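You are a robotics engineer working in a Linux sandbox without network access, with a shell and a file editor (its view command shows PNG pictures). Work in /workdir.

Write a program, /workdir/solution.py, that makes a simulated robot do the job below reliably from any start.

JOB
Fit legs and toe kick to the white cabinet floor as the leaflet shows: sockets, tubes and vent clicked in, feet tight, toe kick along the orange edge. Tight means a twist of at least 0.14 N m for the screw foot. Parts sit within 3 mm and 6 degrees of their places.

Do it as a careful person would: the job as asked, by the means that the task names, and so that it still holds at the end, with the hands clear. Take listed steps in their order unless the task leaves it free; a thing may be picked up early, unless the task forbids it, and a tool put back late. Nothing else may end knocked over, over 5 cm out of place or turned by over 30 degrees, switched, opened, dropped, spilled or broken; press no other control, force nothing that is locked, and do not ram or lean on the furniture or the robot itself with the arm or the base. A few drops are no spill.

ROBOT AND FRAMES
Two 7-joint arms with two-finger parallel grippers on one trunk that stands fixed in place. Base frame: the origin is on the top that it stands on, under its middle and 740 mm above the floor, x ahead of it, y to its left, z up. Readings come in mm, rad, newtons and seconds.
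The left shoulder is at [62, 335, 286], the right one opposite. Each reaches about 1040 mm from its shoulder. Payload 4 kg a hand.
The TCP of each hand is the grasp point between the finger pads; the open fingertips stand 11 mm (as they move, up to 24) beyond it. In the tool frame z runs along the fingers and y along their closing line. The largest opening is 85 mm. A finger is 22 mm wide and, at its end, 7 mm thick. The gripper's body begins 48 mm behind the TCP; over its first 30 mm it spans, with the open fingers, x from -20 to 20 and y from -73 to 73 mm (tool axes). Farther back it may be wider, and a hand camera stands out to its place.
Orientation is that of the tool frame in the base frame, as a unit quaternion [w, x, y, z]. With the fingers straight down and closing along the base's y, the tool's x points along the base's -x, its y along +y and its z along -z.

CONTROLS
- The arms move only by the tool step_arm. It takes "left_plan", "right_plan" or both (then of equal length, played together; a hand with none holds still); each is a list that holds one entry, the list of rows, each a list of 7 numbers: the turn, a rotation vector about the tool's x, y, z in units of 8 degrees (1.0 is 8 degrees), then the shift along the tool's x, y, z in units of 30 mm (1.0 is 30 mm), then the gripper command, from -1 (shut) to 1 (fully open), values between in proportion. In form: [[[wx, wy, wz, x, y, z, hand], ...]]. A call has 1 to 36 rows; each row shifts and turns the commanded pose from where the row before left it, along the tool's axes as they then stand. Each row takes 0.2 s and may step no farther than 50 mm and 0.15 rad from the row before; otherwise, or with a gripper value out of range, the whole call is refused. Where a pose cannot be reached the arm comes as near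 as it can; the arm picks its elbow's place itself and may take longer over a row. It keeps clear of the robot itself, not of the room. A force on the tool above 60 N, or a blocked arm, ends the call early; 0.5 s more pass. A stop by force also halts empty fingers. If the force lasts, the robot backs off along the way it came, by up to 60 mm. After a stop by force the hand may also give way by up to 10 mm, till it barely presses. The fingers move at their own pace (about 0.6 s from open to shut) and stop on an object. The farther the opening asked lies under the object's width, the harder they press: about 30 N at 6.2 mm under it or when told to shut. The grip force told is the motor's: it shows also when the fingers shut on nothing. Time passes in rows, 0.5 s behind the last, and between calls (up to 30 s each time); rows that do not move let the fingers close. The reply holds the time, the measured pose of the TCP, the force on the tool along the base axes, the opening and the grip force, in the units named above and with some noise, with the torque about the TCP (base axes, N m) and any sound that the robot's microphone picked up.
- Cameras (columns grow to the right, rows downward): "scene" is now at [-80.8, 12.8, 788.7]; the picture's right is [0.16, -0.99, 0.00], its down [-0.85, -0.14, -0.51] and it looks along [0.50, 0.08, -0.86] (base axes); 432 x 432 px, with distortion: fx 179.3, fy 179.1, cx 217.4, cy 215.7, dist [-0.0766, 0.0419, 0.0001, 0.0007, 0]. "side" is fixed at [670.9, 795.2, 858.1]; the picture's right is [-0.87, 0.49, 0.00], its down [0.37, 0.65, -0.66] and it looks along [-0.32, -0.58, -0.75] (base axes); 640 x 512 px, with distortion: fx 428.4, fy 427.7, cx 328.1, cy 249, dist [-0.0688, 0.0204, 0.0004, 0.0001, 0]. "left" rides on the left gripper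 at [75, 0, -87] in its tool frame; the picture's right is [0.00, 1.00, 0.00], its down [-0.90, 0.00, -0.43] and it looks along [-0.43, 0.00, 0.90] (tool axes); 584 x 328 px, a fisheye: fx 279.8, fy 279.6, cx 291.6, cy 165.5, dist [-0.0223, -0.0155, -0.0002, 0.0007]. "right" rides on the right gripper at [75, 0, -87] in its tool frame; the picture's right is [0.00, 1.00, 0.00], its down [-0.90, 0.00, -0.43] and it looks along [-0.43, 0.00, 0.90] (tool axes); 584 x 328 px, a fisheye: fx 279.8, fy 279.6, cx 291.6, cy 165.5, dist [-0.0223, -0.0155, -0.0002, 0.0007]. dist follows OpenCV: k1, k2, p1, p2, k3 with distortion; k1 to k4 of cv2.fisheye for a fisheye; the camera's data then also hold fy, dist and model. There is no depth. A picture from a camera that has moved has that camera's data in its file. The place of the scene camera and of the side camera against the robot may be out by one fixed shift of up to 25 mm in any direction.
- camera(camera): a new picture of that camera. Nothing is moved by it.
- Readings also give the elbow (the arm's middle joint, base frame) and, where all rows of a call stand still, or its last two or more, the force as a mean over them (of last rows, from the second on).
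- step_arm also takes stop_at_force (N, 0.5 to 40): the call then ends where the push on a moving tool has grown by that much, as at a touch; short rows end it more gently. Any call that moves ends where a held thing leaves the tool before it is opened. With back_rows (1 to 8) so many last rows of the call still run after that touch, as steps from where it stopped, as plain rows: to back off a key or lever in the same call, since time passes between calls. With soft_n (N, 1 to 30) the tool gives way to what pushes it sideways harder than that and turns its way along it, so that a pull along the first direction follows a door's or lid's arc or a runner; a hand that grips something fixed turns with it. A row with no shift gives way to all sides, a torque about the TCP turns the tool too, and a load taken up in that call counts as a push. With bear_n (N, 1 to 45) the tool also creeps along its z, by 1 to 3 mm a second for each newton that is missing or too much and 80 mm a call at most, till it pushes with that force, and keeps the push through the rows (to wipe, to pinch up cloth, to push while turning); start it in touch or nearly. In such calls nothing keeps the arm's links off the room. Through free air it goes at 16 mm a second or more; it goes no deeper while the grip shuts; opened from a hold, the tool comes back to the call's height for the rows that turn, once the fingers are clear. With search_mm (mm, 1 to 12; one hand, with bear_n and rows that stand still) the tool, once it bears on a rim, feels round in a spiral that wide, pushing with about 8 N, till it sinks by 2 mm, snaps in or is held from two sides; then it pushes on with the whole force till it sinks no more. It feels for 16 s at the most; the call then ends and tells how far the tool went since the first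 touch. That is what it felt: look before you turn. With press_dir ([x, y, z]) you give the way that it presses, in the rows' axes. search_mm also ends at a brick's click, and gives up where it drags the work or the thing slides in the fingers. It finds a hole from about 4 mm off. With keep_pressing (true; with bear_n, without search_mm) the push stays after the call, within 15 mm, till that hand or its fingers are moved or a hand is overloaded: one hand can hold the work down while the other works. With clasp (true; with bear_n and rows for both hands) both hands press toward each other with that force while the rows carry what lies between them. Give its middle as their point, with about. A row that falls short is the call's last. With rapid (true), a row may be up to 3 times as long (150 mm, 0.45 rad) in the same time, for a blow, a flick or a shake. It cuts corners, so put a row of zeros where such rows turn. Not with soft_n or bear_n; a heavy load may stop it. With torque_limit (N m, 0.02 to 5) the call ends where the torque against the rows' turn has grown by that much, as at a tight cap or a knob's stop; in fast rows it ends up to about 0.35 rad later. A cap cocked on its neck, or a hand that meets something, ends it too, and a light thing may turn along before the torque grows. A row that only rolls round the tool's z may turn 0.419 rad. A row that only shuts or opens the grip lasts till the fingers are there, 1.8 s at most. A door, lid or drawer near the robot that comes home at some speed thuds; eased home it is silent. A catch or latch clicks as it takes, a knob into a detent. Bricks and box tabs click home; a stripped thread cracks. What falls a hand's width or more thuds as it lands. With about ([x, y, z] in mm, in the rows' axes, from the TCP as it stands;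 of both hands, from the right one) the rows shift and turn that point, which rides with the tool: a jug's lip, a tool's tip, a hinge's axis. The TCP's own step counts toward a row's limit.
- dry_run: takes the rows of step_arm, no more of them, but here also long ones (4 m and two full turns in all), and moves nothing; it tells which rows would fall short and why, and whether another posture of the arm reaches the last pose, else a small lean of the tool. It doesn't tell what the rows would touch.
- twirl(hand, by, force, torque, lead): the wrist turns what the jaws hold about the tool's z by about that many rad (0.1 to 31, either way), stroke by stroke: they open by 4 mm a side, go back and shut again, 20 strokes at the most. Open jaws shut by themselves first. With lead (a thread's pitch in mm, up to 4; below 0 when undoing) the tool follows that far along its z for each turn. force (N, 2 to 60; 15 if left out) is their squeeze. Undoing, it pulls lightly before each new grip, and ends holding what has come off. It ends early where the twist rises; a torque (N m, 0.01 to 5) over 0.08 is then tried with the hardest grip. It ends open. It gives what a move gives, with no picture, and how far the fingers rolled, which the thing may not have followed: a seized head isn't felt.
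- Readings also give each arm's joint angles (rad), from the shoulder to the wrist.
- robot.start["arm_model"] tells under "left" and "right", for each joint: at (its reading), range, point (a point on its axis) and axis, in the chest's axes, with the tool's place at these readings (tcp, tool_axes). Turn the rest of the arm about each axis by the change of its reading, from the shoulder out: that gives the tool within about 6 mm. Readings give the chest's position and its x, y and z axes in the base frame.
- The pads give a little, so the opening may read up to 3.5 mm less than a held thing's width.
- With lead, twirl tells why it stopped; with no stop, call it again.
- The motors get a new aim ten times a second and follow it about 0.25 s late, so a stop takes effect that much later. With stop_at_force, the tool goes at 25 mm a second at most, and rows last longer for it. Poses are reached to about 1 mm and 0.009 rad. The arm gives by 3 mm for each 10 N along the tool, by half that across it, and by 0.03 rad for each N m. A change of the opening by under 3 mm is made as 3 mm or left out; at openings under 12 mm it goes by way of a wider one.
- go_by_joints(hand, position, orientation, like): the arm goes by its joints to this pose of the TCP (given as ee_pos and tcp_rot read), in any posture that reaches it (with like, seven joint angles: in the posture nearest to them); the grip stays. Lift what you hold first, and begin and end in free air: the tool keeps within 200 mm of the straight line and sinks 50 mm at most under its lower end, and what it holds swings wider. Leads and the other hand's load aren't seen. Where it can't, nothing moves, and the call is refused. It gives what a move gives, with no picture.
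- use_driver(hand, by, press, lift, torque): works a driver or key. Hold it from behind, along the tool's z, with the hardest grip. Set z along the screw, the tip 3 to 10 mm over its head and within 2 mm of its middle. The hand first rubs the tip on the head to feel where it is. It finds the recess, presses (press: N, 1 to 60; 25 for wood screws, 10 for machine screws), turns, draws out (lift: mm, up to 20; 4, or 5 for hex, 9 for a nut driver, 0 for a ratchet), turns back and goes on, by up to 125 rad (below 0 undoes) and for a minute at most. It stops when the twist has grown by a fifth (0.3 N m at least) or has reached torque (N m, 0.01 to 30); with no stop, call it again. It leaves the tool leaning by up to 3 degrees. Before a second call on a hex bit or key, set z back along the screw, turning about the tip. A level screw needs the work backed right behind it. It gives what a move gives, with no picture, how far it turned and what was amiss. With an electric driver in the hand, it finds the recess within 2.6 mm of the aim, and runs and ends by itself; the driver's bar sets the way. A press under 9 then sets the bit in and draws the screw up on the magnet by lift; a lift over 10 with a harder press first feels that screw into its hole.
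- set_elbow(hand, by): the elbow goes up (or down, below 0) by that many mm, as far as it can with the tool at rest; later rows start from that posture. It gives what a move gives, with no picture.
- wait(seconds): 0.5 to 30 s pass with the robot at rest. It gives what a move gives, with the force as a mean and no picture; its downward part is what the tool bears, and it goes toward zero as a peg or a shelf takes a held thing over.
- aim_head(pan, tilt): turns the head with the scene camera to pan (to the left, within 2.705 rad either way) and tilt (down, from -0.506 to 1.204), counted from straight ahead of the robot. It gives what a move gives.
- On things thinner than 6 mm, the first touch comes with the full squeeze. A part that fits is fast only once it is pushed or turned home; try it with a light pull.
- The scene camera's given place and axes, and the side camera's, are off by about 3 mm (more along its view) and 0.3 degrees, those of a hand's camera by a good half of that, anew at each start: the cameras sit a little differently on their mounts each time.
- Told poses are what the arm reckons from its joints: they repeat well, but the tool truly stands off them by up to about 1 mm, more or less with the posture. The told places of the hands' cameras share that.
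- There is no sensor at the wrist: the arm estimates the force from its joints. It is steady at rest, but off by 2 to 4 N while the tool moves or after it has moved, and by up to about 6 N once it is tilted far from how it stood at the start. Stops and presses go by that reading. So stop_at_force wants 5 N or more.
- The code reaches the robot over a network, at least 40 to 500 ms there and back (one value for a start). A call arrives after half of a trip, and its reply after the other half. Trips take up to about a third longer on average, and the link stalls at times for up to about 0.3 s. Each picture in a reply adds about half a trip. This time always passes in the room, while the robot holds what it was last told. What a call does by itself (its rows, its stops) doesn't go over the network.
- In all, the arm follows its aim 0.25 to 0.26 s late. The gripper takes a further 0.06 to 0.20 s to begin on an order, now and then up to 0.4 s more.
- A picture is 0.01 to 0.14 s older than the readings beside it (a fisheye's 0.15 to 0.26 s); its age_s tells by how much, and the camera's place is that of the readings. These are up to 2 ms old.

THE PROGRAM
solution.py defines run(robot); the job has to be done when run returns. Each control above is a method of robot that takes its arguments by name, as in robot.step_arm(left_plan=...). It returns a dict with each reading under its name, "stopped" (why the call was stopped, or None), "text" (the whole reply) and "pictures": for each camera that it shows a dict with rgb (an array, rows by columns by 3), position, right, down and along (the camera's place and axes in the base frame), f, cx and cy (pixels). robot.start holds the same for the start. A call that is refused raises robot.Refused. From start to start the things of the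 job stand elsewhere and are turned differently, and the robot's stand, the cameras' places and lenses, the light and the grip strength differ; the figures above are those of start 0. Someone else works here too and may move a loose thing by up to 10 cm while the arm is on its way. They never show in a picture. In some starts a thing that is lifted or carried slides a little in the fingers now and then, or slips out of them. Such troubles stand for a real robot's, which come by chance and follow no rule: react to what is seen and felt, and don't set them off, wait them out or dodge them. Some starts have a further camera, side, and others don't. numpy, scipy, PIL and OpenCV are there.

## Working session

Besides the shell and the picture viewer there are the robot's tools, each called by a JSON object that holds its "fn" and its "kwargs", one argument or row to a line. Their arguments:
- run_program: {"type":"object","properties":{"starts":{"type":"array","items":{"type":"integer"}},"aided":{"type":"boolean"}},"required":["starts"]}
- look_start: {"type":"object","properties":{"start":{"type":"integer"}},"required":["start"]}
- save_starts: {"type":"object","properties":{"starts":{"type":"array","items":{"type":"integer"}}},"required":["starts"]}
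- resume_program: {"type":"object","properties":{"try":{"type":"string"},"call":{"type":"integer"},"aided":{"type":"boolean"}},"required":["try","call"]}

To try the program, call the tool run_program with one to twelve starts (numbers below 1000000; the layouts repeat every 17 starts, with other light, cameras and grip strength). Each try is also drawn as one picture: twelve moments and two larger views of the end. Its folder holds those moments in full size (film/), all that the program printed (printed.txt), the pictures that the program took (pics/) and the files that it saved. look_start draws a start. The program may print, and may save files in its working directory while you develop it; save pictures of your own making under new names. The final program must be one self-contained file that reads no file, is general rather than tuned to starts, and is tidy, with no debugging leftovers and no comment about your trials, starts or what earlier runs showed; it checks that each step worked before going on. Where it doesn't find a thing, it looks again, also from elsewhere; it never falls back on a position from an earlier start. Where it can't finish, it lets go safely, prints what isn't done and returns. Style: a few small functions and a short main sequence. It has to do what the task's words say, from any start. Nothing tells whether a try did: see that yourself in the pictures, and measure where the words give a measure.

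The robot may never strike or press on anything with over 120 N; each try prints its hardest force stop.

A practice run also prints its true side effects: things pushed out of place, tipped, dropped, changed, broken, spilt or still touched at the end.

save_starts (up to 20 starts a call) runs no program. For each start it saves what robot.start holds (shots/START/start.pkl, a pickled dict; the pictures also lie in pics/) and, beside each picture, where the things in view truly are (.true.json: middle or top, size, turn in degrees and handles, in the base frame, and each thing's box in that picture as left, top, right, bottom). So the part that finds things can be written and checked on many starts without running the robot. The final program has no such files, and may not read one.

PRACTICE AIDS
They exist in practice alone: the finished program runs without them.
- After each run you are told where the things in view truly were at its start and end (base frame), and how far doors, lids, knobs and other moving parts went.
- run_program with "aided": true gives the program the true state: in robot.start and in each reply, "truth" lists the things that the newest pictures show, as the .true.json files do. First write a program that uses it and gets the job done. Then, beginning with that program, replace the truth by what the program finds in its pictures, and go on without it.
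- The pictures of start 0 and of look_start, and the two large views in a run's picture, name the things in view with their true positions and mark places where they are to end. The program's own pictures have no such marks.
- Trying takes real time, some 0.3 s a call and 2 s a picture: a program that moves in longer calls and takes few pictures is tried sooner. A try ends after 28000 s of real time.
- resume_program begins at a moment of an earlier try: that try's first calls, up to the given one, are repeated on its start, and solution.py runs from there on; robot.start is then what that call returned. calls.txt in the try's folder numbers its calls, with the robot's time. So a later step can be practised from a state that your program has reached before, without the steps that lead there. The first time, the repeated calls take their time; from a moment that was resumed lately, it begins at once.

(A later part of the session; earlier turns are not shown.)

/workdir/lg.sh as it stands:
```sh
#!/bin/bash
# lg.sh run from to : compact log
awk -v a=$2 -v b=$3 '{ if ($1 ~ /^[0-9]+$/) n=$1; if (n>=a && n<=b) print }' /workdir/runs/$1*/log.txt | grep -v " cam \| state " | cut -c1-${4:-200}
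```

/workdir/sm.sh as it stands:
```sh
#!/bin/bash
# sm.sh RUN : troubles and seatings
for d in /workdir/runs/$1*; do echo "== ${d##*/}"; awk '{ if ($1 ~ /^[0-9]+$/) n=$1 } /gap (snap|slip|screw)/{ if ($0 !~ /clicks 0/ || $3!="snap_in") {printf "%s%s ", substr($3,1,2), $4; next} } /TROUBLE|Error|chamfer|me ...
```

```bash
cd /workdir && cat src/g_place.py src/x_log.py src/x_exp.py t_see.py dev.py; ./sm.sh 022 | cut -c1-170 | head -150
```

```text
# ---------------------------------------------------------------- the workplace

CAMERA = frame(75, 0, -87, pitch=-25.4)     # about where a hand's camera sits in the tool frame; it looks along z
COUNTS = {BOARD: 1, SOCKET: 4, CLIP: 2, TUBE: 4, FOOT: 4, VENT: 1}
SURVEY = {"left": [(570, 170), (330, 170), (90, 170), (90, 510), (330, 510), (570, 510)],
          "right": [(90, -510), (330, -510), (570, -510), (570, -170), (330, -170), (90, -170)]}


class Workplace:
    """What is known of the table, and the moves that keep clear of all that is on it."""

    def __init__(self, controls):
        self.robot = Robot(controls)
        self.corrections = {hand: np.eye(4) for hand in HANDS}
        self.panel = None
        self.loose = []
        self.doubted = []       # parts that were not there at a closer look, or could not be grasped
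        self.fitted = []        # (kind, pose in the cabinet floor's frame)
        cells = Relief.cells()
        self.fixed = np.where((abs(cells[..., 1]) < 30) & (cells[..., 0] < 22), 900, 0).astype(np.float32)
        for arm in self.robot.arms.values():
            self.fixed[norm(cells - arm.points[0, :2], axis=-1) < 49] = arm.shoulder[2] + 55
        self.fixed = Relief(self.fixed, [Thing(Kind("mast", MAST[:2], []), np.eye(4))]).heights
        self.clutter = np.full(Relief.SHAPE, 110, np.float32)      # heights to reckon with until the table is seen
        self.leaflet = np.where(cells[..., 0] > 470, 295, 0).astype(np.float32)
        self.parks = {hand: arm.reach(frame(*arm.shoulder[:2] * [3, 1.8], 340, pitch=180)[None])[0][0]
                      for hand, arm in self.robot.arms.items()}

    def fitted_things(self):
        return [Thing(kind, self.panel @ pose) for kind, pose in self.fitted]

    def relief(self, without=None, floor=0):
        things = [] if self.panel is None else [Thing(PANEL, self.panel), *self.fitted_things(), *self.loose]
        heights = np.max([self.fixed, self.clutter, self.leaflet], axis=0).clip(floor)
        return Relief(heights, [thing for thing in things if thing is not without])

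    def arms(self, hands=HANDS):
        """Each arm, with the skeleton of the other one when that is parked."""
        arms = self.robot.arms
        return {hand: (arms[hand], arms[other(hand)].skeleton(self.parks[other(hand)])) for hand in hands}

    def cloud(self, hand):
        """Points round the gripper, in the tool frame."""
        return gripper_points(round(self.robot.width(hand)), 6.0)

    def travel(self, hand, posture):
        """Take the hand to the posture along a free path."""
        robot = self.robot
        path = Paths(robot.arms[hand], robot.angles(hand), posture, self.relief(floor=45), self.cloud(hand),
                     robot.skeleton(other(hand))).shortest()
        if path is None:
            raise Trouble("no free way for the arm")
        for waypoint in path:
            stopped = robot.swing(hand, waypoint)
            if stopped:
                raise Trouble(f"the arm stopped on its way: {stopped}")

    def raise_hands(self):
        for hand in HANDS:
            self.robot.nudge(hand, z=max(0, 350 - self.robot.pose(hand)[2, 3]), stride=40)

    def park(self, hand):
        posture = np.r_[self.parks[hand][:6], np.clip(self.robot.angles(hand)[6], -2.8, 2.8)]
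        arm = self.robot.arms[hand]
        if norm(arm.spine(posture) - arm.spine(self.robot.angles(hand)), axis=1).max() > 60:
            self.travel(hand, posture)

    def look(self, hand):
        robot = self.robot
        robot.call("wait", seconds=0.5)
        robot.call("camera", camera=hand)
        view = View(robot.reading["pictures"][hand], hand, robot_clouds(robot), self.panel)
        view.pose = view.pose @ self.corrections[hand]
        return view

    def look_from(self, hand, tools, penalties=0.0):
        """A view from the nearest of these tool poses that the hand can take, or None."""
        robot, relief = self.robot, self.relief()
        arm = robot.arms[hand]
        postures, good = arm.reach(tools)
        good &= link_room(arm, postures, relief, robot.skeleton(other(hand))) > 0
        good &= relief.clearance(tools, self.cloud(hand)) > 15
        if not good.any():
            return None
        self.travel(hand, postures[np.where(good, abs(postures - robot.angles(hand)).max(1) + penalties, np.inf).argmin()])
        return self.look(hand)

    def look_down(self, hand, x, y, height):
        """A view of the table from straight above, with the picture's long side across it if possible."""
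        yaws, tilts, rises = lattice(np.arange(0, 360, 20), (8, -8), (0, 35, 70)).reshape(-1, 3).T
        tools = np.array([frame(x, y, height + rise, yaw, 180 + tilt) @ inv(CAMERA)
                          for yaw, tilt, rise in zip(yaws, tilts, rises)])
        return self.look_from(hand, tools, 2 * abs(np.sin(np.radians(yaws))) + (tilts < 0) + rises / 30)

    def survey(self):
        """Look over the whole table and take stock of the cabinet floor, the loose parts and all else."""
        views = []
        for hand in HANDS:
            self.park(other(hand))
            views += filter(None, [self.look_down(hand, x, y, 470) for x, y in SURVEY[hand]])
        if self.panel is None:
            found = Search(views, None).find(PANEL, 3)
            if not found or found[0][0] < 0.9:
                raise Trouble("the cabinet floor was not found")
            self.panel = orange_side_first(views, found[0][1].pose)
            self.take_stock(views)
            self.calibrate_cameras(views)
        else:
            self.take_stock(views)

    def take_stock(self, views):
        for view in views:
            view.lay_panel(self.panel)
        bare, cells = bare_cells(views, self.panel), Relief.cells()
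        table, leaflet = table_and_leaflet(bare | footprint(Thing(PANEL, self.panel), cells, 12))
        search = Search(views, self.panel)
        barred = sample((leaflet | ~table).astype(np.float32), (search.cells - Relief.CORNER)[..., ::-1] / Relief.CELL) > 0
        wanted = {kind: count - [k for k, _ in self.fitted].count(kind) for kind, count in COUNTS.items()}
        found = [entry for kind, count in wanted.items() if count
                 for entry in search.find(kind, count + 2, barred, 0.25 if self.loose else None)]
        self.loose = []
        for merit, thing in self.ranked(found):
            if merit > 0.7 and wanted[thing.kind] and self.has_room(thing):
                wanted[thing.kind] -= 1
                self.loose.append(thing)
        for thing in [Thing(PANEL, self.panel), *self.loose]:
            bare |= footprint(thing, cells, 10) & (thing.kind is not BOARD)     # the toe kick's stand stays
        self.clutter = 29 * cv2.morphologyEx((~bare).astype(np.float32), cv2.MORPH_OPEN, disc(3))
        slope = np.minimum(10 + 1.85 * Relief.CELL * np.cumsum(leaflet, axis=0), 300) * leaflet
        self.leaflet = slope.astype(np.float32)

    def ranked(self, found):
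        """The finds as (merit, thing), best first, with less merit for each time that the like was doubted."""
        doubts = [sum(alike(thing, doubted) for doubted in self.doubted) for _, thing in found]
        return sorted(((merit - 0.2 * doubt, thing) for (merit, thing), doubt in zip(found, doubts)), key=lambda entry: -entry[0])

    def has_room(self, thing):
        return not any(overlap(thing, known) for known in self.loose + self.fitted_things())

    def calibrate_cameras(self, far_views):
        """Correct the told poses of both cameras by close views of the cabinet floor from opposite sides."""
        views = []
        for hand in reversed(HANDS):
            self.park(other(hand))
            for heading in (0, 180):
                turns, rises = lattice((0, -20, 20), (0, 40, 80)).reshape(-1, 2).T
                tools = np.array([self.panel @ frame(0, 0, 130 + rise, heading + turn, 180)
                                  for turn, rise in zip(turns, rises)])
                views += filter(None, [self.look_from(hand, tools, abs(turns) / 20 + rises / 20)])
        views += best_views(far_views, Thing(PANEL, self.panel), 4)
        self.panel, self.corrections = calibrate(views, self.panel)

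    def assembly(self):
        """The cabinet floor with what is fitted to it, as one thing."""
        solids = PANEL.solids + [solid.moved(pose) for kind, pose in self.fitted for solid in kind.solids]
        return Thing(Kind("cabinet floor", solids, []), self.panel)

    def follow_panel(self, view):
        """Correct the cabinet floor's pose by this view; returns how far it has moved."""
        before = self.panel
        fits = [fit_resting([view], self.assembly(), spread) for spread in ((1.5, 1.5, 0.5), (8, 8, 3))]
        pose, share = fits[fits[1][1] > fits[0][1] + 0.08]
        self.panel = pose if share > 0.35 else self.seek_panel(view.hand)
        return norm(apply(self.panel, PANEL_FACE) - apply(before, PANEL_FACE), axis=1).max()

    def seek_panel(self, hand):
        """Look for the cabinet floor from high above, after it has been moved."""
        view = self.look_down(hand, *self.panel[:2, 3], 470)
        if view is None:
            raise Trouble("the cabinet floor is not where it was")
        assembly, shifts = self.assembly().kind, lattice(*2 * [np.arange(-100, 101, 25)], [0]).reshape(-1, 3)
        fits = [fit_resting([view], Thing(assembly, shifted(self.panel, *shift)), (10, 10, 6)) for shift in shifts]
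        return max(fits, key=lambda entry: entry[1])[0]

    def find_near(self, views, kind, place):
        """Note a part of this kind that the views show near the place and that is not known yet, if there is one."""
        search = Search(views, self.panel, place[:2] - 200, place[:2] + 200)
        barred = Relief(self.leaflet, []).height(search.cells) > 0
        for merit, thing in self.ranked(search.find(kind, 6, barred, 0.1)):
            if merit > 0.85 and self.has_room(thing):
                thing.sure = any(alike(thing, doubted) for doubted in self.doubted)
                self.loose.append(thing)
                return True
        return False

    def seek(self, hand, kind, place):
        """Look for a part that has gone from the place: first round about it, then everywhere."""
        views = [self.look_down(hand, *place[:2] + (0, side), 340) for side in (-60, 60)]
        if not (any(views) and self.find_near(list(filter(None, views)), kind, place)):
            self.survey()

    def missing(self, view):
        """The loose parts near the camera in whose place the view shows bare ground."""
        def gone(thing):
            classes = sample(view.classes, view.project(apply(thing.pose, thing.kind.points))[None])[0].mean(0)
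            return norm(thing.middle - view.eye) < 330 and classes[3] > 0.6 and classes[0] > 0.7 * classes[3]
        return list(filter(gone, self.loose))

# ---- DEV LOGGING
import pickle,time,sys,zlib,base64,traceback
_F=open('log.txt','w'); _N=[0]; _J=[None]; _TR={}
def L(*a): _F.write(" ".join(map(str,a))+"\n"); _F.flush()
def V(a,n=1): return '('+','.join('%.*f'%(n,x) for x in a)+')'
def PD(T): return V(T[:3,3])+V(np.degrees(turn_of(T)))
_KN={'cabinet floor':PANEL,'leg socket':SOCKET,'toe kick clip':CLIP,'leg tube':TUBE,'screw foot':FOOT,'toe kick board':BOARD,'air vent':VENT}
_call=Robot.call
def _c(s,control,**a):
    _N[0]+=1; t=time.time()
    try: r=getattr(s.controls,control)(**a)
    except s.controls.Refused as e: L(_N[0],control,'REFUSED',e,V(a.get('like',[]),2)); raise
    s.reading={**s.reading,**r}; s.clicks+=any(w in str(r.get('heard')) for w in('snap','click'))
    h=a.get('hand') or a.get('camera') or ('left' if 'left_plan' in a else 'right' if 'right_plan' in a else _J[0].hand); R=s.reading
    ex={k:v for k,v in r.items() if not k.startswith(('left_','right_','chest','head','stopped_','stopped ')) and k not in('text','pictures','time_s','truth') and v is not None and 'joints allow' not in k}
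    for k in [k for k in ex if k.startswith('stopp') and k!='stopped']: ex.pop(k)
    if 'stopped' in ex: ex['stopped']=ex['stopped'].replace('the force on the tool changed by as much as was asked','F').split('; the commanded')[0].replace('stopped in ','').replace(' hand)',')')
    o={k:v for k,v in a.items() if k not in('left_plan','right_plan','hand','camera','position','orientation','like','seconds','press_dir')}
    if control=='camera':
        _TR['t']=r.get('truth') or []; _TR['n']=_N[0]; L(_N[0],'cam',h)
        _TR.setdefault('cams',{})[_N[0]]={k:v for k,v in R.items() if k not in('pictures','text','arm_model')}
    elif control!='wait' or ex: L(_N[0],'%.0f'%R['time_s'],control[:4],h[0],V(R[h+'_ee_pos']),'F'+V(R[h+'_ft_force'],0),'w%.1f'%R[h+'_width']+(' dq'+V(R[h+'_joint angles']-np.array(a['like']),1) if 'like' in a and abs(R[h+'_joint angles']-np.array(a['like'])).max()>0.15 else ''),' '.join('%s=%s'%(k[:4],v) for k,v in o.items()),' '.join('%s:%s'%(k[:5],v) for k,v in ex.items())[:330])
    return r['stopped']
Robot.call=_c
def truth_near(kind,p):
    c=[(norm(np.array(t['centre'])-p),t) for t in _TR.get('t',[]) if _KN.get(t['name']) is kind]
    if not c: return ''
    d,t=min(c,key=lambda x:x[0]); return ' T%s y%s t%s'%(V(p-t['centre']),t['yaw'],t['tilt']) if d<40 else ''
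def desc(t): return '%s%s yaw%.1f up%.2f'%(t.kind.name,V(t.middle),np.degrees(np.arctan2(t.pose[1,0],t.pose[0,0])),t.pose[2,2])+truth_near(t.kind,t.middle)
def wrap(o,n,f):
    g=getattr(o,n) if not isinstance(o,dict) else o[n]
    def w(*a,**k):
        t=time.time(); r=g(*a,**k); m=f(r,*a,**k)
        if m: L('  .',n,m,'[%.0fs]'%(time.time()-t) if time.time()-t>3 else '')
        return r
    setattr(o,n,w) if not isinstance(o,dict) else o.__setitem__(n,w)
G=globals()
wrap(G,'fit_held',lambda r,v,k,tool,hold,sp:'d%s %s'%(PD(inv(r)@hold),desc(Thing(k,tool@inv(r)))))
wrap(G,'chamfer_is_down',lambda r,*a:str(r))
wrap(G,'peg_turn',lambda r,*a:'%.1f'%r)
wrap(G,'fit_resting',lambda r,vs,t,*a:sys._getframe(2).f_code.co_name not in('find','seek_panel') and '%.2f d%s %s'%(r[1],V((r[0]-t.pose)[:3,3]),desc(Thing(PANEL if t.kind.name==PANEL.name else t.kind,r[0]))))
wrap(G,'calibrate',lambda r,vs,p:'%d %s L%s R%s'%(len(vs),PD(r[0]),PD(r[1]['left']),PD(r[1]['right'])))
wrap(Search,'find',lambda r,s,k,*a:k.name+' '+' '.join('%.2f(%d,%d,%d)'%(m,*t.middle[:2],round(10*t.pose[2,2])) for m,t in r[:7]))
wrap(Workplace,'take_stock',lambda r,s,v:'; '.join('%s%s'%(t.kind.name[:4],V(t.middle,0)) for t in s.loose))
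wrap(Fitter,'choose',lambda r,s,k:'%.1f %s %s fit=%s w%.0f toolz%s hold%s'%(r.cost,r.hand,desc(r.thing),r.may_fit,r.width,V((r.thing.pose@r.hold)[:3,2],2),V(r.hold[:3,3],0)))
wrap(Fitter,'destination',lambda r,s:'%s final=%s q%s'%(desc(Thing(s.grasp.thing.kind,r[0])),r[2],V(r[1])))
_ti=Trouble.__init__
def _t(s,*a): _ti(s,*a); L('  !! TROUBLE',*a)
Trouble.__init__=_t
_KS=[PANEL,SOCKET,CLIP,TUBE,FOOT,BOARD,VENT]
def snapshot(j):
    th=lambda t:(_KS.index(t.kind),t.pose,t.sure)
    S={k:v for k,v in vars(j).items() if k not in('robot','loose','fitted','grasp','fixed','doubted','examined')}
< truncated lines 253-278 >
...hold,z=depth+6),5,stop_at_force=10); s.look(s.hand); L('  . low',desc(Thing(s.grasp.thing.kind,s.held_pose())))
        try: return g(s,pose,depth)
        finally:
            if s.grasp: L('  . gap',name,V(s.held_pose()[:3,3]-pose[:3,3]),'clicks',s.robot.clicks-c)
    setattr(Fitter,name,w)
for _n in ('snap_in','slip_on','screw_in'): _after(_n)
def rel():
    T=_TR.get('t',[]); P=[t for t in T if t['name']=='cabinet floor']
    if not P: return ''
    P=P[0]; F=frame(*P['centre'][:2],0,P['yaw']+90); out=[]
    if F[:3,0]@_J[0].panel[:3,0]<0: F=F@frame(yaw=180)
    for t in T:
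        if _KN.get(t['name'],VENT if 'vent' in t['name'] else None) in (CLIP,BOARD,VENT):
            out.append('%s%s y%.0f t%s'%(t['name'][-5:],V(apply(inv(F),np.array([t['centre']]))[0]),(t['yaw']-P['yaw']+90)%180-90,t['tilt']))
    return ' '.join(out)
_lg=Fitter.let_go
def _lg2(s,w):
    _lg(s,w); s.look(s.hand)
    if s.fitted: t=s.fitted_things()[-1]; L('  . gap after',desc(t))
Fitter.let_go=_lg2
wrap(Fitter,'measure_board',lambda r,s:'gap measured %s %s'%(V(dict(s.fitted)[BOARD][:3,3]),rel()))
def print(*a): L('  . gap PRINT',*a)
_run=run
def run(robot):
    if BLOB:
        j=restore(robot,BLOB); j.raise_hands=lambda:0; sv=j.survey
        def once(): j.survey=sv
        j.survey=once; G['Fitter']=lambda r:j
    try: _run(robot); snapshot(_J[0])
    except Exception: L('Error',traceback.format_exc()[-600:])
    finish()
from dev import *
import zlib
def state(run,n):
    S=pickle.loads(zlib.decompress(open(glob.glob(f'runs/{run}*/state_{n}.pk')[0],'rb').read())); return S
def view(run,n,S=None,width=85):
    f=[f for f in glob.glob(f'runs/{run}*/pics/{n:03d}_*.png') if 'left' in f or 'right' in f][0]
    v=loadview(f,width)
    if S: v.pose=v.pose@S['corrections'][v.hand]; v.lay_panel(S['panel'])
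    return v
KS=[PANEL,SOCKET,CLIP,TUBE,FOOT,BOARD,VENT]
def job(run,n):
    S=state(run,n)
    class C: start=S.pop('start')
    j=Fitter(C); j.robot.opening=S.pop('opening'); S.pop('n'); th=lambda t:Thing(KS[t[0]],*t[1:])
    vars(j).update(S); j.loose=[th(t) for t in j.loose]; j.fitted=[(KS[k],p) for k,p in j.fitted]
    if j.grasp: j.grasp=Grasp(*j.grasp); j.grasp=j.grasp._replace(thing=th(j.grasp.thing))
    return j
def relief_img(j,x0,x1,y0,y1,s=3):
    H=j.relief().heights; a=((np.array([[x0,y0],[x1,y1]])-Relief.CORNER)/2).astype(int)
    h=H[a[0,0]:a[1,0],a[0,1]:a[1,1]][::-1,::-1]
    return cv2.resize(cv2.applyColorMap(np.clip(h*3,0,255).astype(np.uint8),cv2.COLORMAP_TURBO),None,fx=s,fy=s,interpolation=0)
def ortho(views,x0,x1,y0,y1,z,s=1.5):
    c=level_points(lattice(np.arange(x1,x0,-1/s),np.arange(y1,y0,-1/s)),z); out=0; W=1e-9
    for v in views:
        d=norm(v.eye-c,axis=-1); px=v.project(c); w=((v.eye[2]-z)/d)**24*(400/d)**2*sample(v.free,px)
        out=out+w[...,None]*sample(v.picture['rgb'],px); W=W+w[...,None]
    return (255*(out/W/255)**0.7).astype(np.uint8)[...,::-1].copy()
def held_view(run,n):
    """view for log call n, with the robot's readings, and the job state before it"""
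    cams=pickle.load(open(glob.glob(f'runs/{run}*/cams.pk')[0],'rb')); R=cams[n]
    ns=sorted(int(f.split('_')[-1][:-3]) for f in glob.glob(f'runs/{run}*/state_*.pk'))
    j=job(run,max(k for k in ns if k<n)); j.robot.reading={**j.robot.reading,**R}
    fs=sorted(glob.glob(f'runs/{run}*/pics/*_left.json')+glob.glob(f'runs/{run}*/pics/*_right.json'))
    fs=[f for f in fs if '/000_' not in f and 'true' not in f]
    f=sorted(fs,key=lambda f:int(f.split('/')[-1].split('_')[0]))[sorted(cams).index(n)-len(cams)]
    c=json.load(open(f)); c['rgb']=cv2.imread(f[:-4]+'png')[...,::-1].copy(); h='left' if 'left' in f else 'right'
    v=View(c,h,robot_clouds(j.robot),j.panel); v.pose=v.pose@j.corrections[h]; v.tool=j.robot.pose(h)
    later=[k for k in ns if k>=n]; v.after=job(run,later[0]) if later else None
    return v,j
import os,json,glob,re,sys,pickle,numpy as np,cv2
src=''.join(open(f).read() for f in sorted(glob.glob('/workdir/src/[a-h]_*.py')))
open('/workdir/core.py','w').write(src)
from core import *
np.set_printoptions(precision=2,suppress=True,linewidth=170)
CAM=np.eye(4); CAM[:3,:3]=np.array([[0,1,0],[-0.9034,0,-0.4288],[-0.4288,0,0.9034]]).T; CAM[:3,3]=75,0,-87
def loadview(f,width=85):
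    c=json.load(open(f[:-4]+'.json')); c['rgb']=cv2.imread(f)[...,::-1].copy()
    v=View(c,'left' if 'left' in f else 'right',[]); v.tool=v.pose@inv(CAM); v.name=f
    v.hidden=[apply(v.tool,c) for c in finger_clouds(width)]+[s.skin(20) for s in MAST]+[Round(50,0,0,345,ROBOT,60,y).skin(30) for y in (-330,330)]
    return v
def overlay(v,items,half=None,scale=4,gamma=0.7,mask=True,centre=None,dots=True):
    im=(255*(v.picture['rgb'][...,::-1]/255.)**gamma).astype(np.uint8)
    k,p=items[0]; uv=v.project(apply(p,k.points)); c=(uv.min(0)+uv.max(0))/2 if centre is None else np.array(centre)
    if half is None: half=int(np.ptp(uv,axis=0).max()/2+12); scale=200/half
    M=np.array([[scale,0,scale*(half-c[0])],[0,scale,scale*(half-c[1])]],float); n=int(2*half*scale)
    o=cv2.warpAffine(im,M,(n,n),flags=cv2.INTER_CUBIC)
    if mask:
        m=cv2.warpAffine(v.free,M,(n,n)); cs,_=cv2.findContours((m>0.5).astype(np.uint8),cv2.RETR_LIST,cv2.CHAIN_APPROX_NONE); cv2.drawContours(o,cs,-1,(255,128,0),1)
    for k,p in items if dots else []:
        pts=outline(v,k,p)[0]
        for u in v.project(apply(p,pts))@M[:,:2].T+M[:,2]: cv2.circle(o,(int(round(u[0]*16)),int(round(u[1]*16))),20,(0,0,255),-1,cv2.LINE_AA,4)
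    return o
def label(o,t): cv2.putText(o,t,(3,14),cv2.FONT_HERSHEY_SIMPLEX,0.45,(0,255,255),1); return o
from sheet import grid
KN={'cabinet floor':PANEL,'leg socket':SOCKET,'toe kick clip':CLIP,'leg tube':TUBE,'screw foot':FOOT,'toe kick board':BOARD}
def truething(t):
    k=KN.get(t['name'],VENT); x,y,z=t['centre']; yaw=t['yaw']; z0=t['foot_top_z'][0]; h=t['foot_top_z'][1]-z0
    if k is TUBE: r=k.rests[1 if h<40 else 0]
    elif k is VENT: r=k.rests[1 if h<30 else 0]
    else: r=k.rests[0]
    return Thing(k,frame(x,y,z0,yaw+{PANEL:90,BOARD:90,VENT:90,CLIP:-90}.get(k,0))@r)
def truths(i):
    from truth import things
    return [truething(t) for t in things(i)]
== 022_start17
sn(0.5,0.0,-0.2) sn(0.5,-0.3,-0.2) [srch 113] sn(-0.3,2.9,1.2) [srch 142] sn(0.4,-1.7,-0.0) sl(0.4,-0.2,0.0) sl(0.5,-0.1,0.2) sn(-0.6,-1.2,0.2) sn(-0.0,-0.1,1.9) sn(0.7,0
461: measure_board gap measured (-98.2,3.1,21.7)  clip(-68.4,-124.5,32.0) y0 t0  clip(-69.4,123.9,32.0) y0 t0 board(-97.3,2.2,66.0) y0 t0 [5s]
472: measure_board gap measured (-98.1,1.0,21.7)  clip(-68.4,-124.5,32.0) y0 t0  clip(-69.4,123.9,32.0) y0 t0 board(-97.5,0.2,66.0) y0 t0 [5s]
479: chamfer_is_down False 
sn(0.8,1.2,-0.7) 
539: measure_board gap measured (-98.0,2.0,21.7)  clip(-68.4,-124.5,32.0) y0 t0  clip(-69.3,124.9,32.0) y0 t0 board(-96.3,2.1,66.0) y0 t0 [8s]
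550: measure_board gap measured (-98.0,0.5,21.7)  clip(-68.4,-124.5,32.0) y0 t0  clip(-69.3,124.9,32.0) y0 t0 board(-97.5,0.2,66.0) y0 t0 [9s]
550: PRINT All parts are fitted.

== 022_start21
66: the fingers did not get hold of the socket
sn(0.7,0.1,0.3) sn(0.8,-0.7,-0.0) sn(0.0,0.6,-0.1) sn(0.6,0.5,0.0) [srch 176] sl(1.3,-0.1,0.1) sl(-0.3,0.2,0.3) sn(1.0,-0.1,-0.3) sn(2.9,2.0,-0.8) sn(1.3,0.7,-1.5) 
292: no way to grasp a tube
sn(0.7,0.5,0.1) sc(2.5,1.3,2.7) sc(2.9,-0.1,1.8) sc(2.0,4.4,3.1) sc(0.5,-1.2,2.9) sl(0.2,0.0,-0.4) 
494: measure_board gap measured (-98.4,2.3,21.7)  clip(-70.2,124.8,32.0) y0 t0  clip(-68.8,-126.2,32.0) y0 t0 board(-98.0,1.3,66.0) y0 t0 [12s]
505: measure_board gap measured (-99.1,0.2,21.7)  clip(-71.2,124.8,32.0) y0 t0  clip(-69.8,-126.2,32.0) y0 t0 board(-99.0,-0.7,66.0) y0 t0 [9s]
512: chamfer_is_down True 
sn(-0.1,0.6,-0.9) 
586: measure_board gap measured (-99.4,-1.1,21.7)  clip(-71.2,124.8,32.0) y0 t0  clip(-69.8,-126.2,32.0) y0 t0 board(-99.0,-0.7,66.0) y0 t0 [7s]
586: PRINT All parts are fitted.

== 022_start22
[srch 72] sn(-0.4,1.0,-0.4) sn(-0.2,-0.4,-0.3) sn(-0.4,0.2,-0.1) sn(-0.2,0.5,0.3) sl(0.2,0.3,0.3) sl(-0.1,0.7,0.2) sn(0.0,0.5,0.2) sn(0.3,0.5,0.3) sn(-0.3,1.0,0.2) [srch 
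482: measure_board gap measured (-98.2,-1.3,21.7)  clip(-69.4,125.1,32.0) y0 t0  clip(-69.0,-126.5,32.0) y0 t0 board(-97.3,-1.2,66.0) y0 t0 [8s]
489: chamfer_is_down False 
[srch 565] sn(-2.1,9.3,-1.2) 
575: measure_board gap measured (-98.3,2.1,21.7)  clip(-69.4,125.1,32.0) y0 t0  clip(-69.9,-125.4,32.0) y0 t0 board(-98.1,1.8,66.0) y0 t0 [8s]
586: measure_board gap measured (-98.6,-0.1,21.7)  clip(-70.5,124.2,32.0) y0 t0  clip(-69.9,-125.4,32.0) y0 t0 board(-98.2,-0.1,66.0) y0 t0 [8s]
586: PRINT All parts are fitted.

== 022_start23
sn(0.6,-0.3,-0.1) sn(0.1,0.3,-0.4) sn(-0.1,0.2,-0.1) sn(-0.0,0.5,-0.1) sl(0.2,0.2,-0.1) sl(-0.3,0.2,0.3) sn(0.1,1.2,0.3) 
237: the fingers did not get hold of the tube
sn(0.0,-0.4,0.9) 
308: the arm stopped on its way: stopped (right hand): the held thing left the tool; the commanded pose is now the measured one
308: PRINT Trying again: the arm stopped on its way: stopped (right hand): the held thing left the tool; the commanded pose is now the measured one.
sn(0.4,0.3,-0.7) [srch 390] sn(-1.9,-5.0,2.7) sc(-1.6,-0.8,2.4) sc(-2.9,2.6,2.2) sc(-1.2,0.4,3.8) sc(-1.4,1.1,2.7) 
1266: PRINT Not finished: a toe kick could not be fitted. Not fitted: toe kick x1, vent x1.

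== 022_start25
sn(0.2,0.0,0.0) sn(0.5,0.2,-0.9) sn(0.6,0.3,0.0) sn(1.2,1.4,-0.3) sl(-0.0,-0.5,0.1) sl(0.5,0.5,0.4) sn(0.8,0.7,-1.3) sn(0.1,0.3,0.5) sn(0.5,0.2,0.0) sn(-0.2,-0.2,-2.8) sc
479: measure_board gap measured (-99.0,2.4,21.7)  clip(-70.2,124.8,32.0) y0 t0  clip(-68.8,-126.2,32.0) y0 t0 board(-98.1,3.3,66.0) y0 t0 [6s]
490: measure_board gap measured (-98.9,0.3,21.7)  clip(-70.2,124.8,32.0) y0 t0  clip(-68.8,-126.2,32.0) y1 t0 board(-98.0,1.3,66.0) y1 t0 [7s]
498: chamfer_is_down True 
546: the vent did not click
[srch 611] [srch 646] 
711: no way to grasp a vent
828: PRINT Not finished: a vent could not be fitted. Not fitted: vent x1.

== 022_start27
sn(0.1,-0.4,-0.5) sn(0.5,0.0,-0.2) [srch 114] 
116: the socket did not click
[srch 143] sn(0.4,-0.0,-0.1) [srch 202] [srch 231] sn(0.6,0.6,-0.8) sl(-0.0,-0.8,0.4) sl(0.7,0.0,0.2) sn(0.1,0.4,-0.1) sn(-0.8,1.0,-1.0) [srch 373] sn(-4.3,-3.5,1.2) sn(-
477: the arm stopped on its way: stopped (left hand): the held thing left the tool; the commanded pose is now the measured one
477: PRINT Trying again: the arm stopped on its way: stopped (left hand): the held thing left the tool; the commanded pose is now the measured one.
sc(-1.7,1.2,5.3) 
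1308: PRINT Not finished: a toe kick could not be fitted. Not fitted: toe kick x1, vent x1.

== 022_start28
sn(-0.1,-0.4,-0.2) sn(0.3,0.2,-0.1) sn(0.4,0.7,-0.2) sn(1.0,-0.3,-0.4) sl(0.5,0.2,0.5) sl(0.2,-0.8,0.4) sn(0.1,-1.5,-0.9) sn(0.5,2.3,-0.7) sn(0.5,1.7,-1.0) sn(0.5,-0.3,0.
444: measure_board gap measured (-99.0,5.3,21.7)  clip(-69.0,124.0,32.0) y0 t0  clip(-71.0,-125.0,32.0) y0 t0 board(-99.0,5.0,66.0) y0 t0 [8s]
455: measure_board gap measured (-98.9,0.2,21.7)  clip(-70.0,124.0,32.0) y0 t0  clip(-70.0,-125.0,32.0) y0 t0 board(-98.0,0.0,66.0) y0 t0 [8s]
455: no way to grasp a vent
1040: PRINT Not finished: a vent could not be fitted. Not fitted: vent x1.

== 022_start29
sn(0.9,-0.5,-0.2) sn(0.6,0.6,-0.6) sn(-0.1,0.1,-0.1) sn(-0.2,-0.1,-0.2) sl(-0.3,0.6,0.1) sl(-0.5,-0.5,0.3) sn(-0.4,-0.6,-0.4) sn(0.2,0.2,-0.4) sn(0.7,-0.2,-0.5) sn(0.7,0.
431: measure_board gap measured (-97.9,0.4,21.7)  clip(-68.1,-126.2,32.0) y0 t0  clip(-70.8,125.3,32.0) y1 t0 board(-97.6,-0.9,66.0) y1 t0 [66s]
sn(0.4,0.7,0.1) 
457: measure_board gap measured (-98.1,0.8,21.7)  clip(-68.1,-126.2,32.0) y0 t0  clip(-70.8,125.3,32.0) y1 t0 board(-97.9,1.1,66.0) y1 t0 [9s]
457: PRINT All parts are fitted.

== 022_start30
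sn(0.3,-0.1,-0.2) [srch 92] sn(4.5,-1.5,-0.2) sn(0.4,-0.6,-0.3) 
133: the socket has slipped out
153: the arm stopped on its way: stopped (right hand): the held thing left the tool; the commanded pose is now the measured one
153: PRINT Trying again: the arm stopped on its way: stopped (right hand): the held thing left the tool; the commanded pose is now the measured one.
[srch 176] sn(-0.1,1.2,-0.9) sl(-0.7,-0.3,0.1) sl(0.9,0.3,-0.2) sn(0.0,-1.0,0.3) sn(0.4,-0.4,-0.5) sn(-0.3,-1.0,-1.7) sn(0.1,-1.3,-0.5) 
351: the foot has slipped out
sc(-0.9,-0.3,2.9) sc(-0.4,-0.6,4.5) sc(-3.7,-0.6,3.8) 
441: no way to grasp a foot
1650: PRINT Not finished: a foot could not be fitted. Not fitted: toe kick x1, foot x1, vent x1.

== 022_start31
65: the fingers did not get hold of the socket
sn(0.5,-0.3,-0.2) sn(-0.2,0.1,-0.2) sn(-0.2,0.1,-0.1) sn(0.4,0.4,-0.2) sl(0.2,0.4,-0.1) sl(0.6,-0.3,0.1) sn(1.6,0.0,-0.7) sn(0.3,0.5,-1.1) sn(0.6,2.1,-0.1) sn(0.4,0.3,-0.
412: measure_board gap measured (-99.2,4.2,21.7)  clip(-70.0,123.0,32.0) y0 t0  clip(-71.0,-126.0,32.0) y0 t0 board(-99.0,4.0,66.0) y0 t0 [7s]
423: measure_board gap measured (-99.1,0.5,21.7)  clip(-69.0,123.0,32.0) y0 t0  clip(-70.0,-126.0,32.0) y0 t0 board(-98.0,0.0,66.0) y0 t0 [6s]
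423: no way to grasp a vent
1086: PRINT Not finished: a vent could not be fitted. Not fitted: vent x1.

== 022_start32
sn(-0.1,0.1,-1.1) sn(0.2,0.1,-0.4) [srch 117] sn(1.2,0.5,-0.7) sn(-0.3,0.7,-0.1) sl(-0.2,0.1,0.0) sl(0.1,0.2,0.1) sn(-0.2,1.0,0.5) 
224: the fingers did not get hold of the tube
sn(-0.4,0.2,0.0) sn(-0.4,-0.3,0.6) sn(-0.2,-0.4,0.2) sc(-0.9,0.9,0.9) sc(-0.9,1.4,2.5) sc(-1.7,2.1,1.8) sc(-0.8,1.3,1.8) sl(-0.3,-1.1,0.4) 
458: measure_board gap measured (-97.9,0.1,21.7)  clip(-70.6,124.5,32.0) y0 t0  clip(-70.5,-125.9,32.0) y0 t0 board(-99.1,-0.2,66.0) y0 t0 [70s]
sn(0.0,-0.7,-0.0) 
483: measure_board gap measured (-98.1,-0.5,21.7)  clip(-70.6,124.5,32.0) y0 t0  clip(-70.5,-125.9,32.0) y0 t0 board(-99.1,-1.2,66.0) y0 t0 [8s]
483: PRINT All parts are fitted.

== 022_start33
sn(-0.6,-0.3,-0.5) sn(-0.5,-0.5,-0.5) sn(0.2,-0.9,-0.0) 
131: the arm fell short
[srch 162] 
164: the socket did not click
sn(0.3,-1.4,-1.2) sl(-0.1,-0.4,0.1) [srch 232] 
232: the clip does not go all the way down
sl(0.8,0.8,8.7) [srch 257] sl(3.3,-1.5,17.0) sl(0.1,-0.5,0.1) [srch 304] sn(-2.4,-2.5,0.9) sn(-0.6,0.6,0.4) sn(0.5,-0.5,-0.4) 
364: the arm stopped on its way: stopped (right hand): the held thing left the tool; the commanded pose is now the measured one
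364: PRINT Trying again: the arm stopped on its way: stopped (right hand): the held thing left the tool; the commanded pose is now the measured one.
sn(-0.8,2.3,-1.9) sc(-0.3,1.9,1.3) sc(-1.5,-0.6,2.6) sc(0.6,2.1,2.5) sc(1.3,0.4,2.8) sl(-0.4,0.1,2.5) 
535: measure_board gap measured (-99.1,2.7,21.7)  clip(-68.4,-126.1,32.0) y0 t0  clip(-68.8,123.5,32.0) y0 t0 board(-98.4,2.1,66.0) y0 t0 [5s]
546: measure_board gap measured (-99.3,0.5,21.7)  clip(-69.4,-126.1,32.0) y0 t0  clip(-69.8,123.4,32.0) y0 t0 board(-98.2,0.1,66.0) y0 t0 [5s]
sn(-0.4,-1.5,-0.1) 
574: measure_board gap measured (-99.3,1.2,21.7)  clip(-68.4,-126.1,32.0) y0 t0  clip(-69.8,123.4,32.0) y0 t0 board(-98.2,0.1,66.0) y0 t0 [7s]
574: PRINT All parts are fitted.
```

```bash
cd /workdir && ./lg.sh 022_start23 495 580 230 | tail -70; echo ======; ./lg.sh 022_start27 540 640 200 | tail -50
```

```text
495 1571 go_b l (75.1,170.5,356.0) F(-0,-2,-1) w60.8  
498 1581 go_b l (104.7,509.9,355.6) F(1,-2,-1) w60.8  
501 1585 go_b l (344.9,509.4,355.6) F(-1,-2,-2) w60.8  
504 1589 go_b l (577.8,497.3,357.2) F(-1,-2,-1) w60.8  
507 1594 go_b l (179.3,603.3,339.9) F(-0,-1,-0) w60.8  
508 1598 go_b r (104.9,-509.9,355.6) F(1,1,-0) w60.8  
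511 1601 go_b r (345.5,-509.8,355.7) F(1,3,2) w60.8  
514 1606 go_b r (577.9,-497.1,355.8) F(2,2,-2) w60.8  
517 1612 go_b r (554.7,-170.2,356.1) F(2,1,0) w60.8  
520 1616 go_b r (315.2,-170.0,356.1) F(2,2,1) w60.8  
523 1621 go_b r (75.1,-170.1,356.3) F(1,3,-1) w60.8  
  . find toe kick 0.44(449,13,10) 
  . find vent 0.99(501,251,0) 0.62(59,615,10) 0.61(168,615,10) 0.61(215,615,10) 0.60(312,459,0) 0.56(360,487,0) 0.39(560,387,0) [4s]
  . take_stock vent(501,251,9) [6s]
526 1634 go_b r (261.6,-271.8,336.0) F(1,3,-0) w60.8  
527 1639 go_b r (180.6,-602.8,339.4) F(2,1,0) w60.8 dq(0.2,-0.0,0.2,0.0,0.0,-0.0,-0.0)  
528 1643 go_b l (555.7,170.0,356.4) F(-0,-0,-1) w60.8  
531 1647 go_b l (315.6,170.2,356.4) F(0,-2,0) w60.8  
534 1653 go_b l (75.1,170.2,356.0) F(-0,-2,0) w60.8  
537 1662 go_b l (104.7,509.8,355.9) F(1,-2,-0) w60.8  
540 1666 go_b l (345.0,509.9,355.9) F(-1,-3,-1) w60.8  
543 1670 go_b l (577.3,497.0,356.1) F(-1,-3,-1) w60.8  
546 1675 go_b l (179.5,604.2,340.4) F(1,-2,0) w60.8  
547 1677 go_b r (104.8,-510.0,356.0) F(0,3,0) w60.8  
550 1681 go_b r (345.0,-510.0,356.3) F(1,2,1) w60.8  
553 1685 go_b r (577.4,-497.0,356.0) F(0,2,-2) w60.8  
556 1691 go_b r (554.7,-169.9,356.1) F(1,1,-1) w60.8  
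559 1696 go_b r (315.2,-169.8,355.7) F(1,2,-1) w60.8  
562 1701 go_b r (75.5,-169.7,355.9) F(1,3,0) w60.8  
  . find toe kick 0.49(467,17,10) 0.46(467,-10,10) 
  . find vent 1.00(501,251,0) 0.63(-60,-175,10) 0.63(27,615,10) 0.62(66,615,10) 0.59(312,459,0) 0.53(358,483,0) 0.37(495,296,0) [4s]
  . take_stock vent(501,251,9) [6s]
565 1714 go_b r (261.5,-272.7,337.0) F(0,3,-2) w60.8  
566 1718 go_b r (180.1,-603.5,339.8) F(1,3,-1) w60.8 dq(0.3,-0.0,0.3,0.0,0.0,-0.0,-0.0)  
567 1723 go_b l (555.0,169.5,356.3) F(-0,-1,-0) w60.8  
570 1727 go_b l (314.9,169.9,355.6) F(-1,-2,1) w60.8  
573 1732 go_b l (75.0,169.6,356.2) F(-1,-2,-0) w60.8  
576 1742 go_b l (104.4,509.8,355.6) F(0,-3,-2) w60.8 dq(0.2,-0.0,0.2,0.0,0.0,0.0,-0.0)  
579 1746 go_b l (344.7,509.6,355.6) F(-1,-2,-2) w60.8  
======
540 1588 go_b l (75.0,510.0,356.0) F(2,0,-1) w61.2  
543 1594 go_b l (315.2,509.8,356.4) F(1,-0,-1) w61.2  
546 1598 go_b l (555.5,510.0,355.9) F(-1,0,-1) w61.2  
549 1602 go_b l (179.6,603.5,339.9) F(1,2,-1) w61.2 dq(0.2,-0.0,0.2,0.0,0.0,0.0,-0.0)  
550 1606 go_b r (104.2,-510.0,355.8) F(2,1,-0) w61.2  
553 1610 go_b r (345.1,-509.6,355.9) F(-1,1,-2) w61.2  
556 1615 go_b r (577.2,-497.1,356.5) F(2,1,-3) w61.2  
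559 1621 go_b r (554.8,-169.6,355.7) F(3,2,-1) w61.2  
562 1625 go_b r (314.9,-170.0,356.1) F(2,2,1) w61.2  
565 1630 go_b r (75.3,-170.0,355.9) F(3,2,-1) w61.2  
  . find toe kick  
  . find vent 1.16(483,174,0) 0.75(479,201,0) 0.68(359,-193,0) 0.66(520,358,10) 0.61(-61,539,10) 0.60(-61,402,10) 0.39(557,442,0) [3s]
  . take_stock vent(483,175,9) [6s]
568 1643 go_b r (261.5,-272.5,336.5) F(2,0,-1) w61.2  
569 1648 go_b r (180.5,-603.5,339.9) F(2,1,-0) w61.2 dq(0.3,-0.0,0.3,0.0,0.0,0.0,-0.0)  
570 1652 go_b l (555.2,169.2,356.2) F(1,0,-1) w61.2  
573 1657 go_b l (315.3,170.1,356.0) F(2,1,-2) w61.2  
576 1662 go_b l (75.1,169.5,356.1) F(2,1,-2) w61.2  
579 1672 go_b l (105.1,509.6,355.7) F(-0,2,0) w61.2  
582 1676 go_b l (344.9,509.8,355.6) F(-0,1,-1) w61.2  
585 1680 go_b l (577.7,496.9,355.5) F(-0,2,-2) w61.2  
588 1686 go_b l (179.1,603.6,340.3) F(0,0,-0) w61.2  
589 1688 go_b r (104.3,-509.7,356.1) F(-0,1,-1) w61.2  
592 1692 go_b r (345.3,-510.1,356.1) F(1,1,-2) w61.2  
595 1696 go_b r (577.7,-497.6,355.9) F(-0,1,-2) w61.2  
598 1702 go_b r (555.5,-170.1,355.8) F(1,1,-0) w61.2  
601 1707 go_b r (314.8,-170.1,356.4) F(2,2,-1) w61.2  
604 1712 go_b r (75.4,-169.9,356.3) F(2,2,-1) w61.2  
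  . find toe kick  
  . find vent 1.19(483,175,0) 0.77(479,202,0) 0.74(487,147,0) 0.62(-61,238,10) 0.62(-61,176,10) 0.61(-61,140,10) 0.42(666,441,0) [4s]
  . take_stock vent(483,175,10) [6s]
607 1725 go_b r (261.7,-272.3,337.0) F(0,0,-2) w61.2  
608 1730 go_b r (180.7,-604.0,339.9) F(0,-0,0) w61.2 dq(0.3,-0.0,0.3,0.0,0.0,-0.0,-0.0)  
609 1734 go_b l (555.9,169.6,356.5) F(0,0,-1) w61.2  
612 1739 go_b l (315.2,170.5,356.3) F(1,1,-1) w61.2  
615 1744 go_b l (75.5,169.6,356.3) F(2,-0,-2) w61.2  
618 1754 go_b l (104.9,510.1,356.0) F(1,0,-1) w61.2  
621 1758 go_b l (345.3,509.8,356.1) F(-2,1,-0) w61.2  
624 1762 go_b l (577.8,497.1,356.4) F(-0,1,-2) w61.2  
627 1768 go_b l (179.0,603.8,340.4) F(2,1,-2) w61.2 dq(0.2,-0.0,0.2,0.0,0.0,-0.0,-0.0)  
628 1770 go_b r (104.8,-509.8,356.6) F(2,2,-0) w61.2  
631 1774 go_b r (345.4,-510.1,355.5) F(1,2,-2) w61.2  
634 1778 go_b r (577.4,-497.0,355.3) F(1,1,-2) w61.2  
637 1785 go_b r (555.1,-169.7,355.7) F(1,-0,-1) w61.2  
640 1789 go_b r (314.9,-170.2,356.1) F(2,2,-0) w61.2  
```

```bash
cd /workdir && ls runs/022_start23 | head -30; ls runs/022_start23/film; sed -n 55,80p src/x_log.py; sed -n 1,12p src/x_exp.py; ls shots
```

```text
calls.txt
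cams.pk
film
film.png
log.txt
pics
printed.txt
solution.py
state_1032.pk
state_1071.pk
state_108.pk
state_1110.pk
state_1149.pk
state_1188.pk
state_119.pk
state_1227.pk
state_1268.pk
state_128.pk
state_139.pk
state_150.pk
state_160.pk
state_169.pk
state_179.pk
state_189.pk
state_199.pk
state_209.pk
state_225.pk
state_237.pk
state_248.pk
state_260.pk
00_0s.png
01_53s.png
02_129s.png
03_239s.png
04_378s.png
05_668s.png
06_977s.png
07_1304s.png
08_1634s.png
09_2126s.png
10_2619s.png
11_3149s.png
    S.update(loose=[th(t) for t in j.loose],fitted=[(_KS.index(k),p) for k,p in j.fitted],grasp=j.grasp and tuple(j.grasp._replace(thing=th(j.grasp.thing))),opening=dict(j.robot.opening),start={k:v for k,v in _TR['start'].items() if k!='pictures'},n=_N[0])
    open('state_%d.pk'%_N[0],'wb').write(zlib.compress(pickle.dumps(S))); L('  . state',_N[0])
def restore(robot,blob):
    S=pickle.loads(zlib.decompress(base64.b64decode(blob))); now=robot.start
    class C:
        start=S.pop('start')
    j=Fitter(C); j.robot.controls=robot; j.robot.reading={**C.start,**now}; j.robot.opening=S.pop('opening'); _N[0]=S.pop('n'); _TR['start']=C.start
    th=lambda t:Thing(_KS[t[0]],*t[1:])
    vars(j).update(S); j.loose=[th(t) for t in j.loose]; j.fitted=[(_KS[k],p) for k,p in j.fitted]
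    if j.grasp: j.grasp=Grasp(*j.grasp); j.grasp=j.grasp._replace(thing=th(j.grasp.thing))
    _J[0]=j; return j
_fi=Fitter.__init__
def _f(s,c): _fi(s,c); _J[0]=s; _TR['start']=c.start
Fitter.__init__=_f
for _n in ('pick','put'):
    def _mk(g):
        def w(s,*a,**k): snapshot(s); return g(s,*a,**k)
        return w
    setattr(Fitter,_n,_mk(getattr(Fitter,_n)))
def finish(): pickle.dump(_TR.get('cams'),open('cams.pk','wb'))

def _after(name):
    g=getattr(Fitter,name)
    def w(s,pose,depth):
        c=s.robot.clicks; L('  . hover',desc(Thing(s.grasp.thing.kind,s.held_pose())))
        if s.grasp.thing.kind in (BOARD,VENT): s.robot.move(s.hand,shifted(pose@s.grasp.hold,z=depth+6),5,stop_at_force=10); s.look(s.hand); L('  . low',desc(Thing(s.grasp.thing.kind,s.held_pose())))
        try: return g(s,pose,depth)
        finally:
            if s.grasp: L('  . gap',name,V(s.held_pose()[:3,3]-pose[:3,3]),'clicks',s.robot.clicks-c)
    setattr(Fitter,name,w)
for _n in ('snap_in','slip_on','screw_in'): _after(_n)
def rel():
0
1
10
11
12
13
14
15
16
2
3
4
5
6
7
8
9
```

```bash
cd /workdir && for s in 23 27; do grep -n "toe kick\|take_stock" runs/022_start$s/log.txt | cut -c1-250 | head -14; echo; done
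```

```text
30:  . find toe kick  
36:  . take_stock tube(61,-411,16); tube(129,-230,16); tube(430,-493,16); sock(176,441,19); sock(277,270,19); sock(325,363,19); sock(246,355,19); tube(137,-81,16); clip(458,307,14); foot(572,-226,22); foot(379,-408,22); foot(675,-211,22); vent(480,15
641:  . find toe kick 0.44(449,13,10) 
643:  . take_stock vent(501,251,9) [6s]
672:  . find toe kick 0.49(467,17,10) 0.46(467,-10,10) 
674:  . take_stock vent(501,251,9) [6s]
703:  . find toe kick 0.47(447,16,10) 0.46(467,-8,10) 0.44(447,44,10) 
705:  . take_stock vent(501,251,9) [6s]
734:  . find toe kick 0.47(467,-13,10) 0.45(446,16,10) 0.44(447,44,10) [4s]
736:  . take_stock vent(501,251,9) [10s]
765:  . find toe kick 0.48(446,16,10) 0.45(467,-8,10) 0.44(447,44,10) 
767:  . take_stock vent(501,251,9) [6s]
796:  . find toe kick 0.48(446,16,10) 0.47(467,-11,10) 0.43(447,43,10) 
798:  . take_stock vent(501,251,9) [6s]

30:  . find toe kick  [5s]
36:  . take_stock tube(593,-178,16); sock(96,211,19); tube(269,-143,16); sock(227,469,19); tube(320,-298,16); foot(180,-120,22); sock(154,395,19); tube(160,-218,16); foot(279,-422,22); foot(567,-93,22); sock(283,387,18); foot(403,-284,22); clip(593,5
721:  . find toe kick  
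723:  . take_stock vent(483,175,9) [6s]
752:  . find toe kick  
754:  . take_stock vent(483,175,10) [6s]
783:  . find toe kick  
785:  . take_stock vent(483,176,10) [6s]
814:  . find toe kick  
816:  . take_stock vent(483,175,10) [5s]
845:  . find toe kick  
847:  . take_stock vent(483,176,10) [7s]
876:  . find toe kick  
878:  . take_stock vent(483,176,10) [6s]
```

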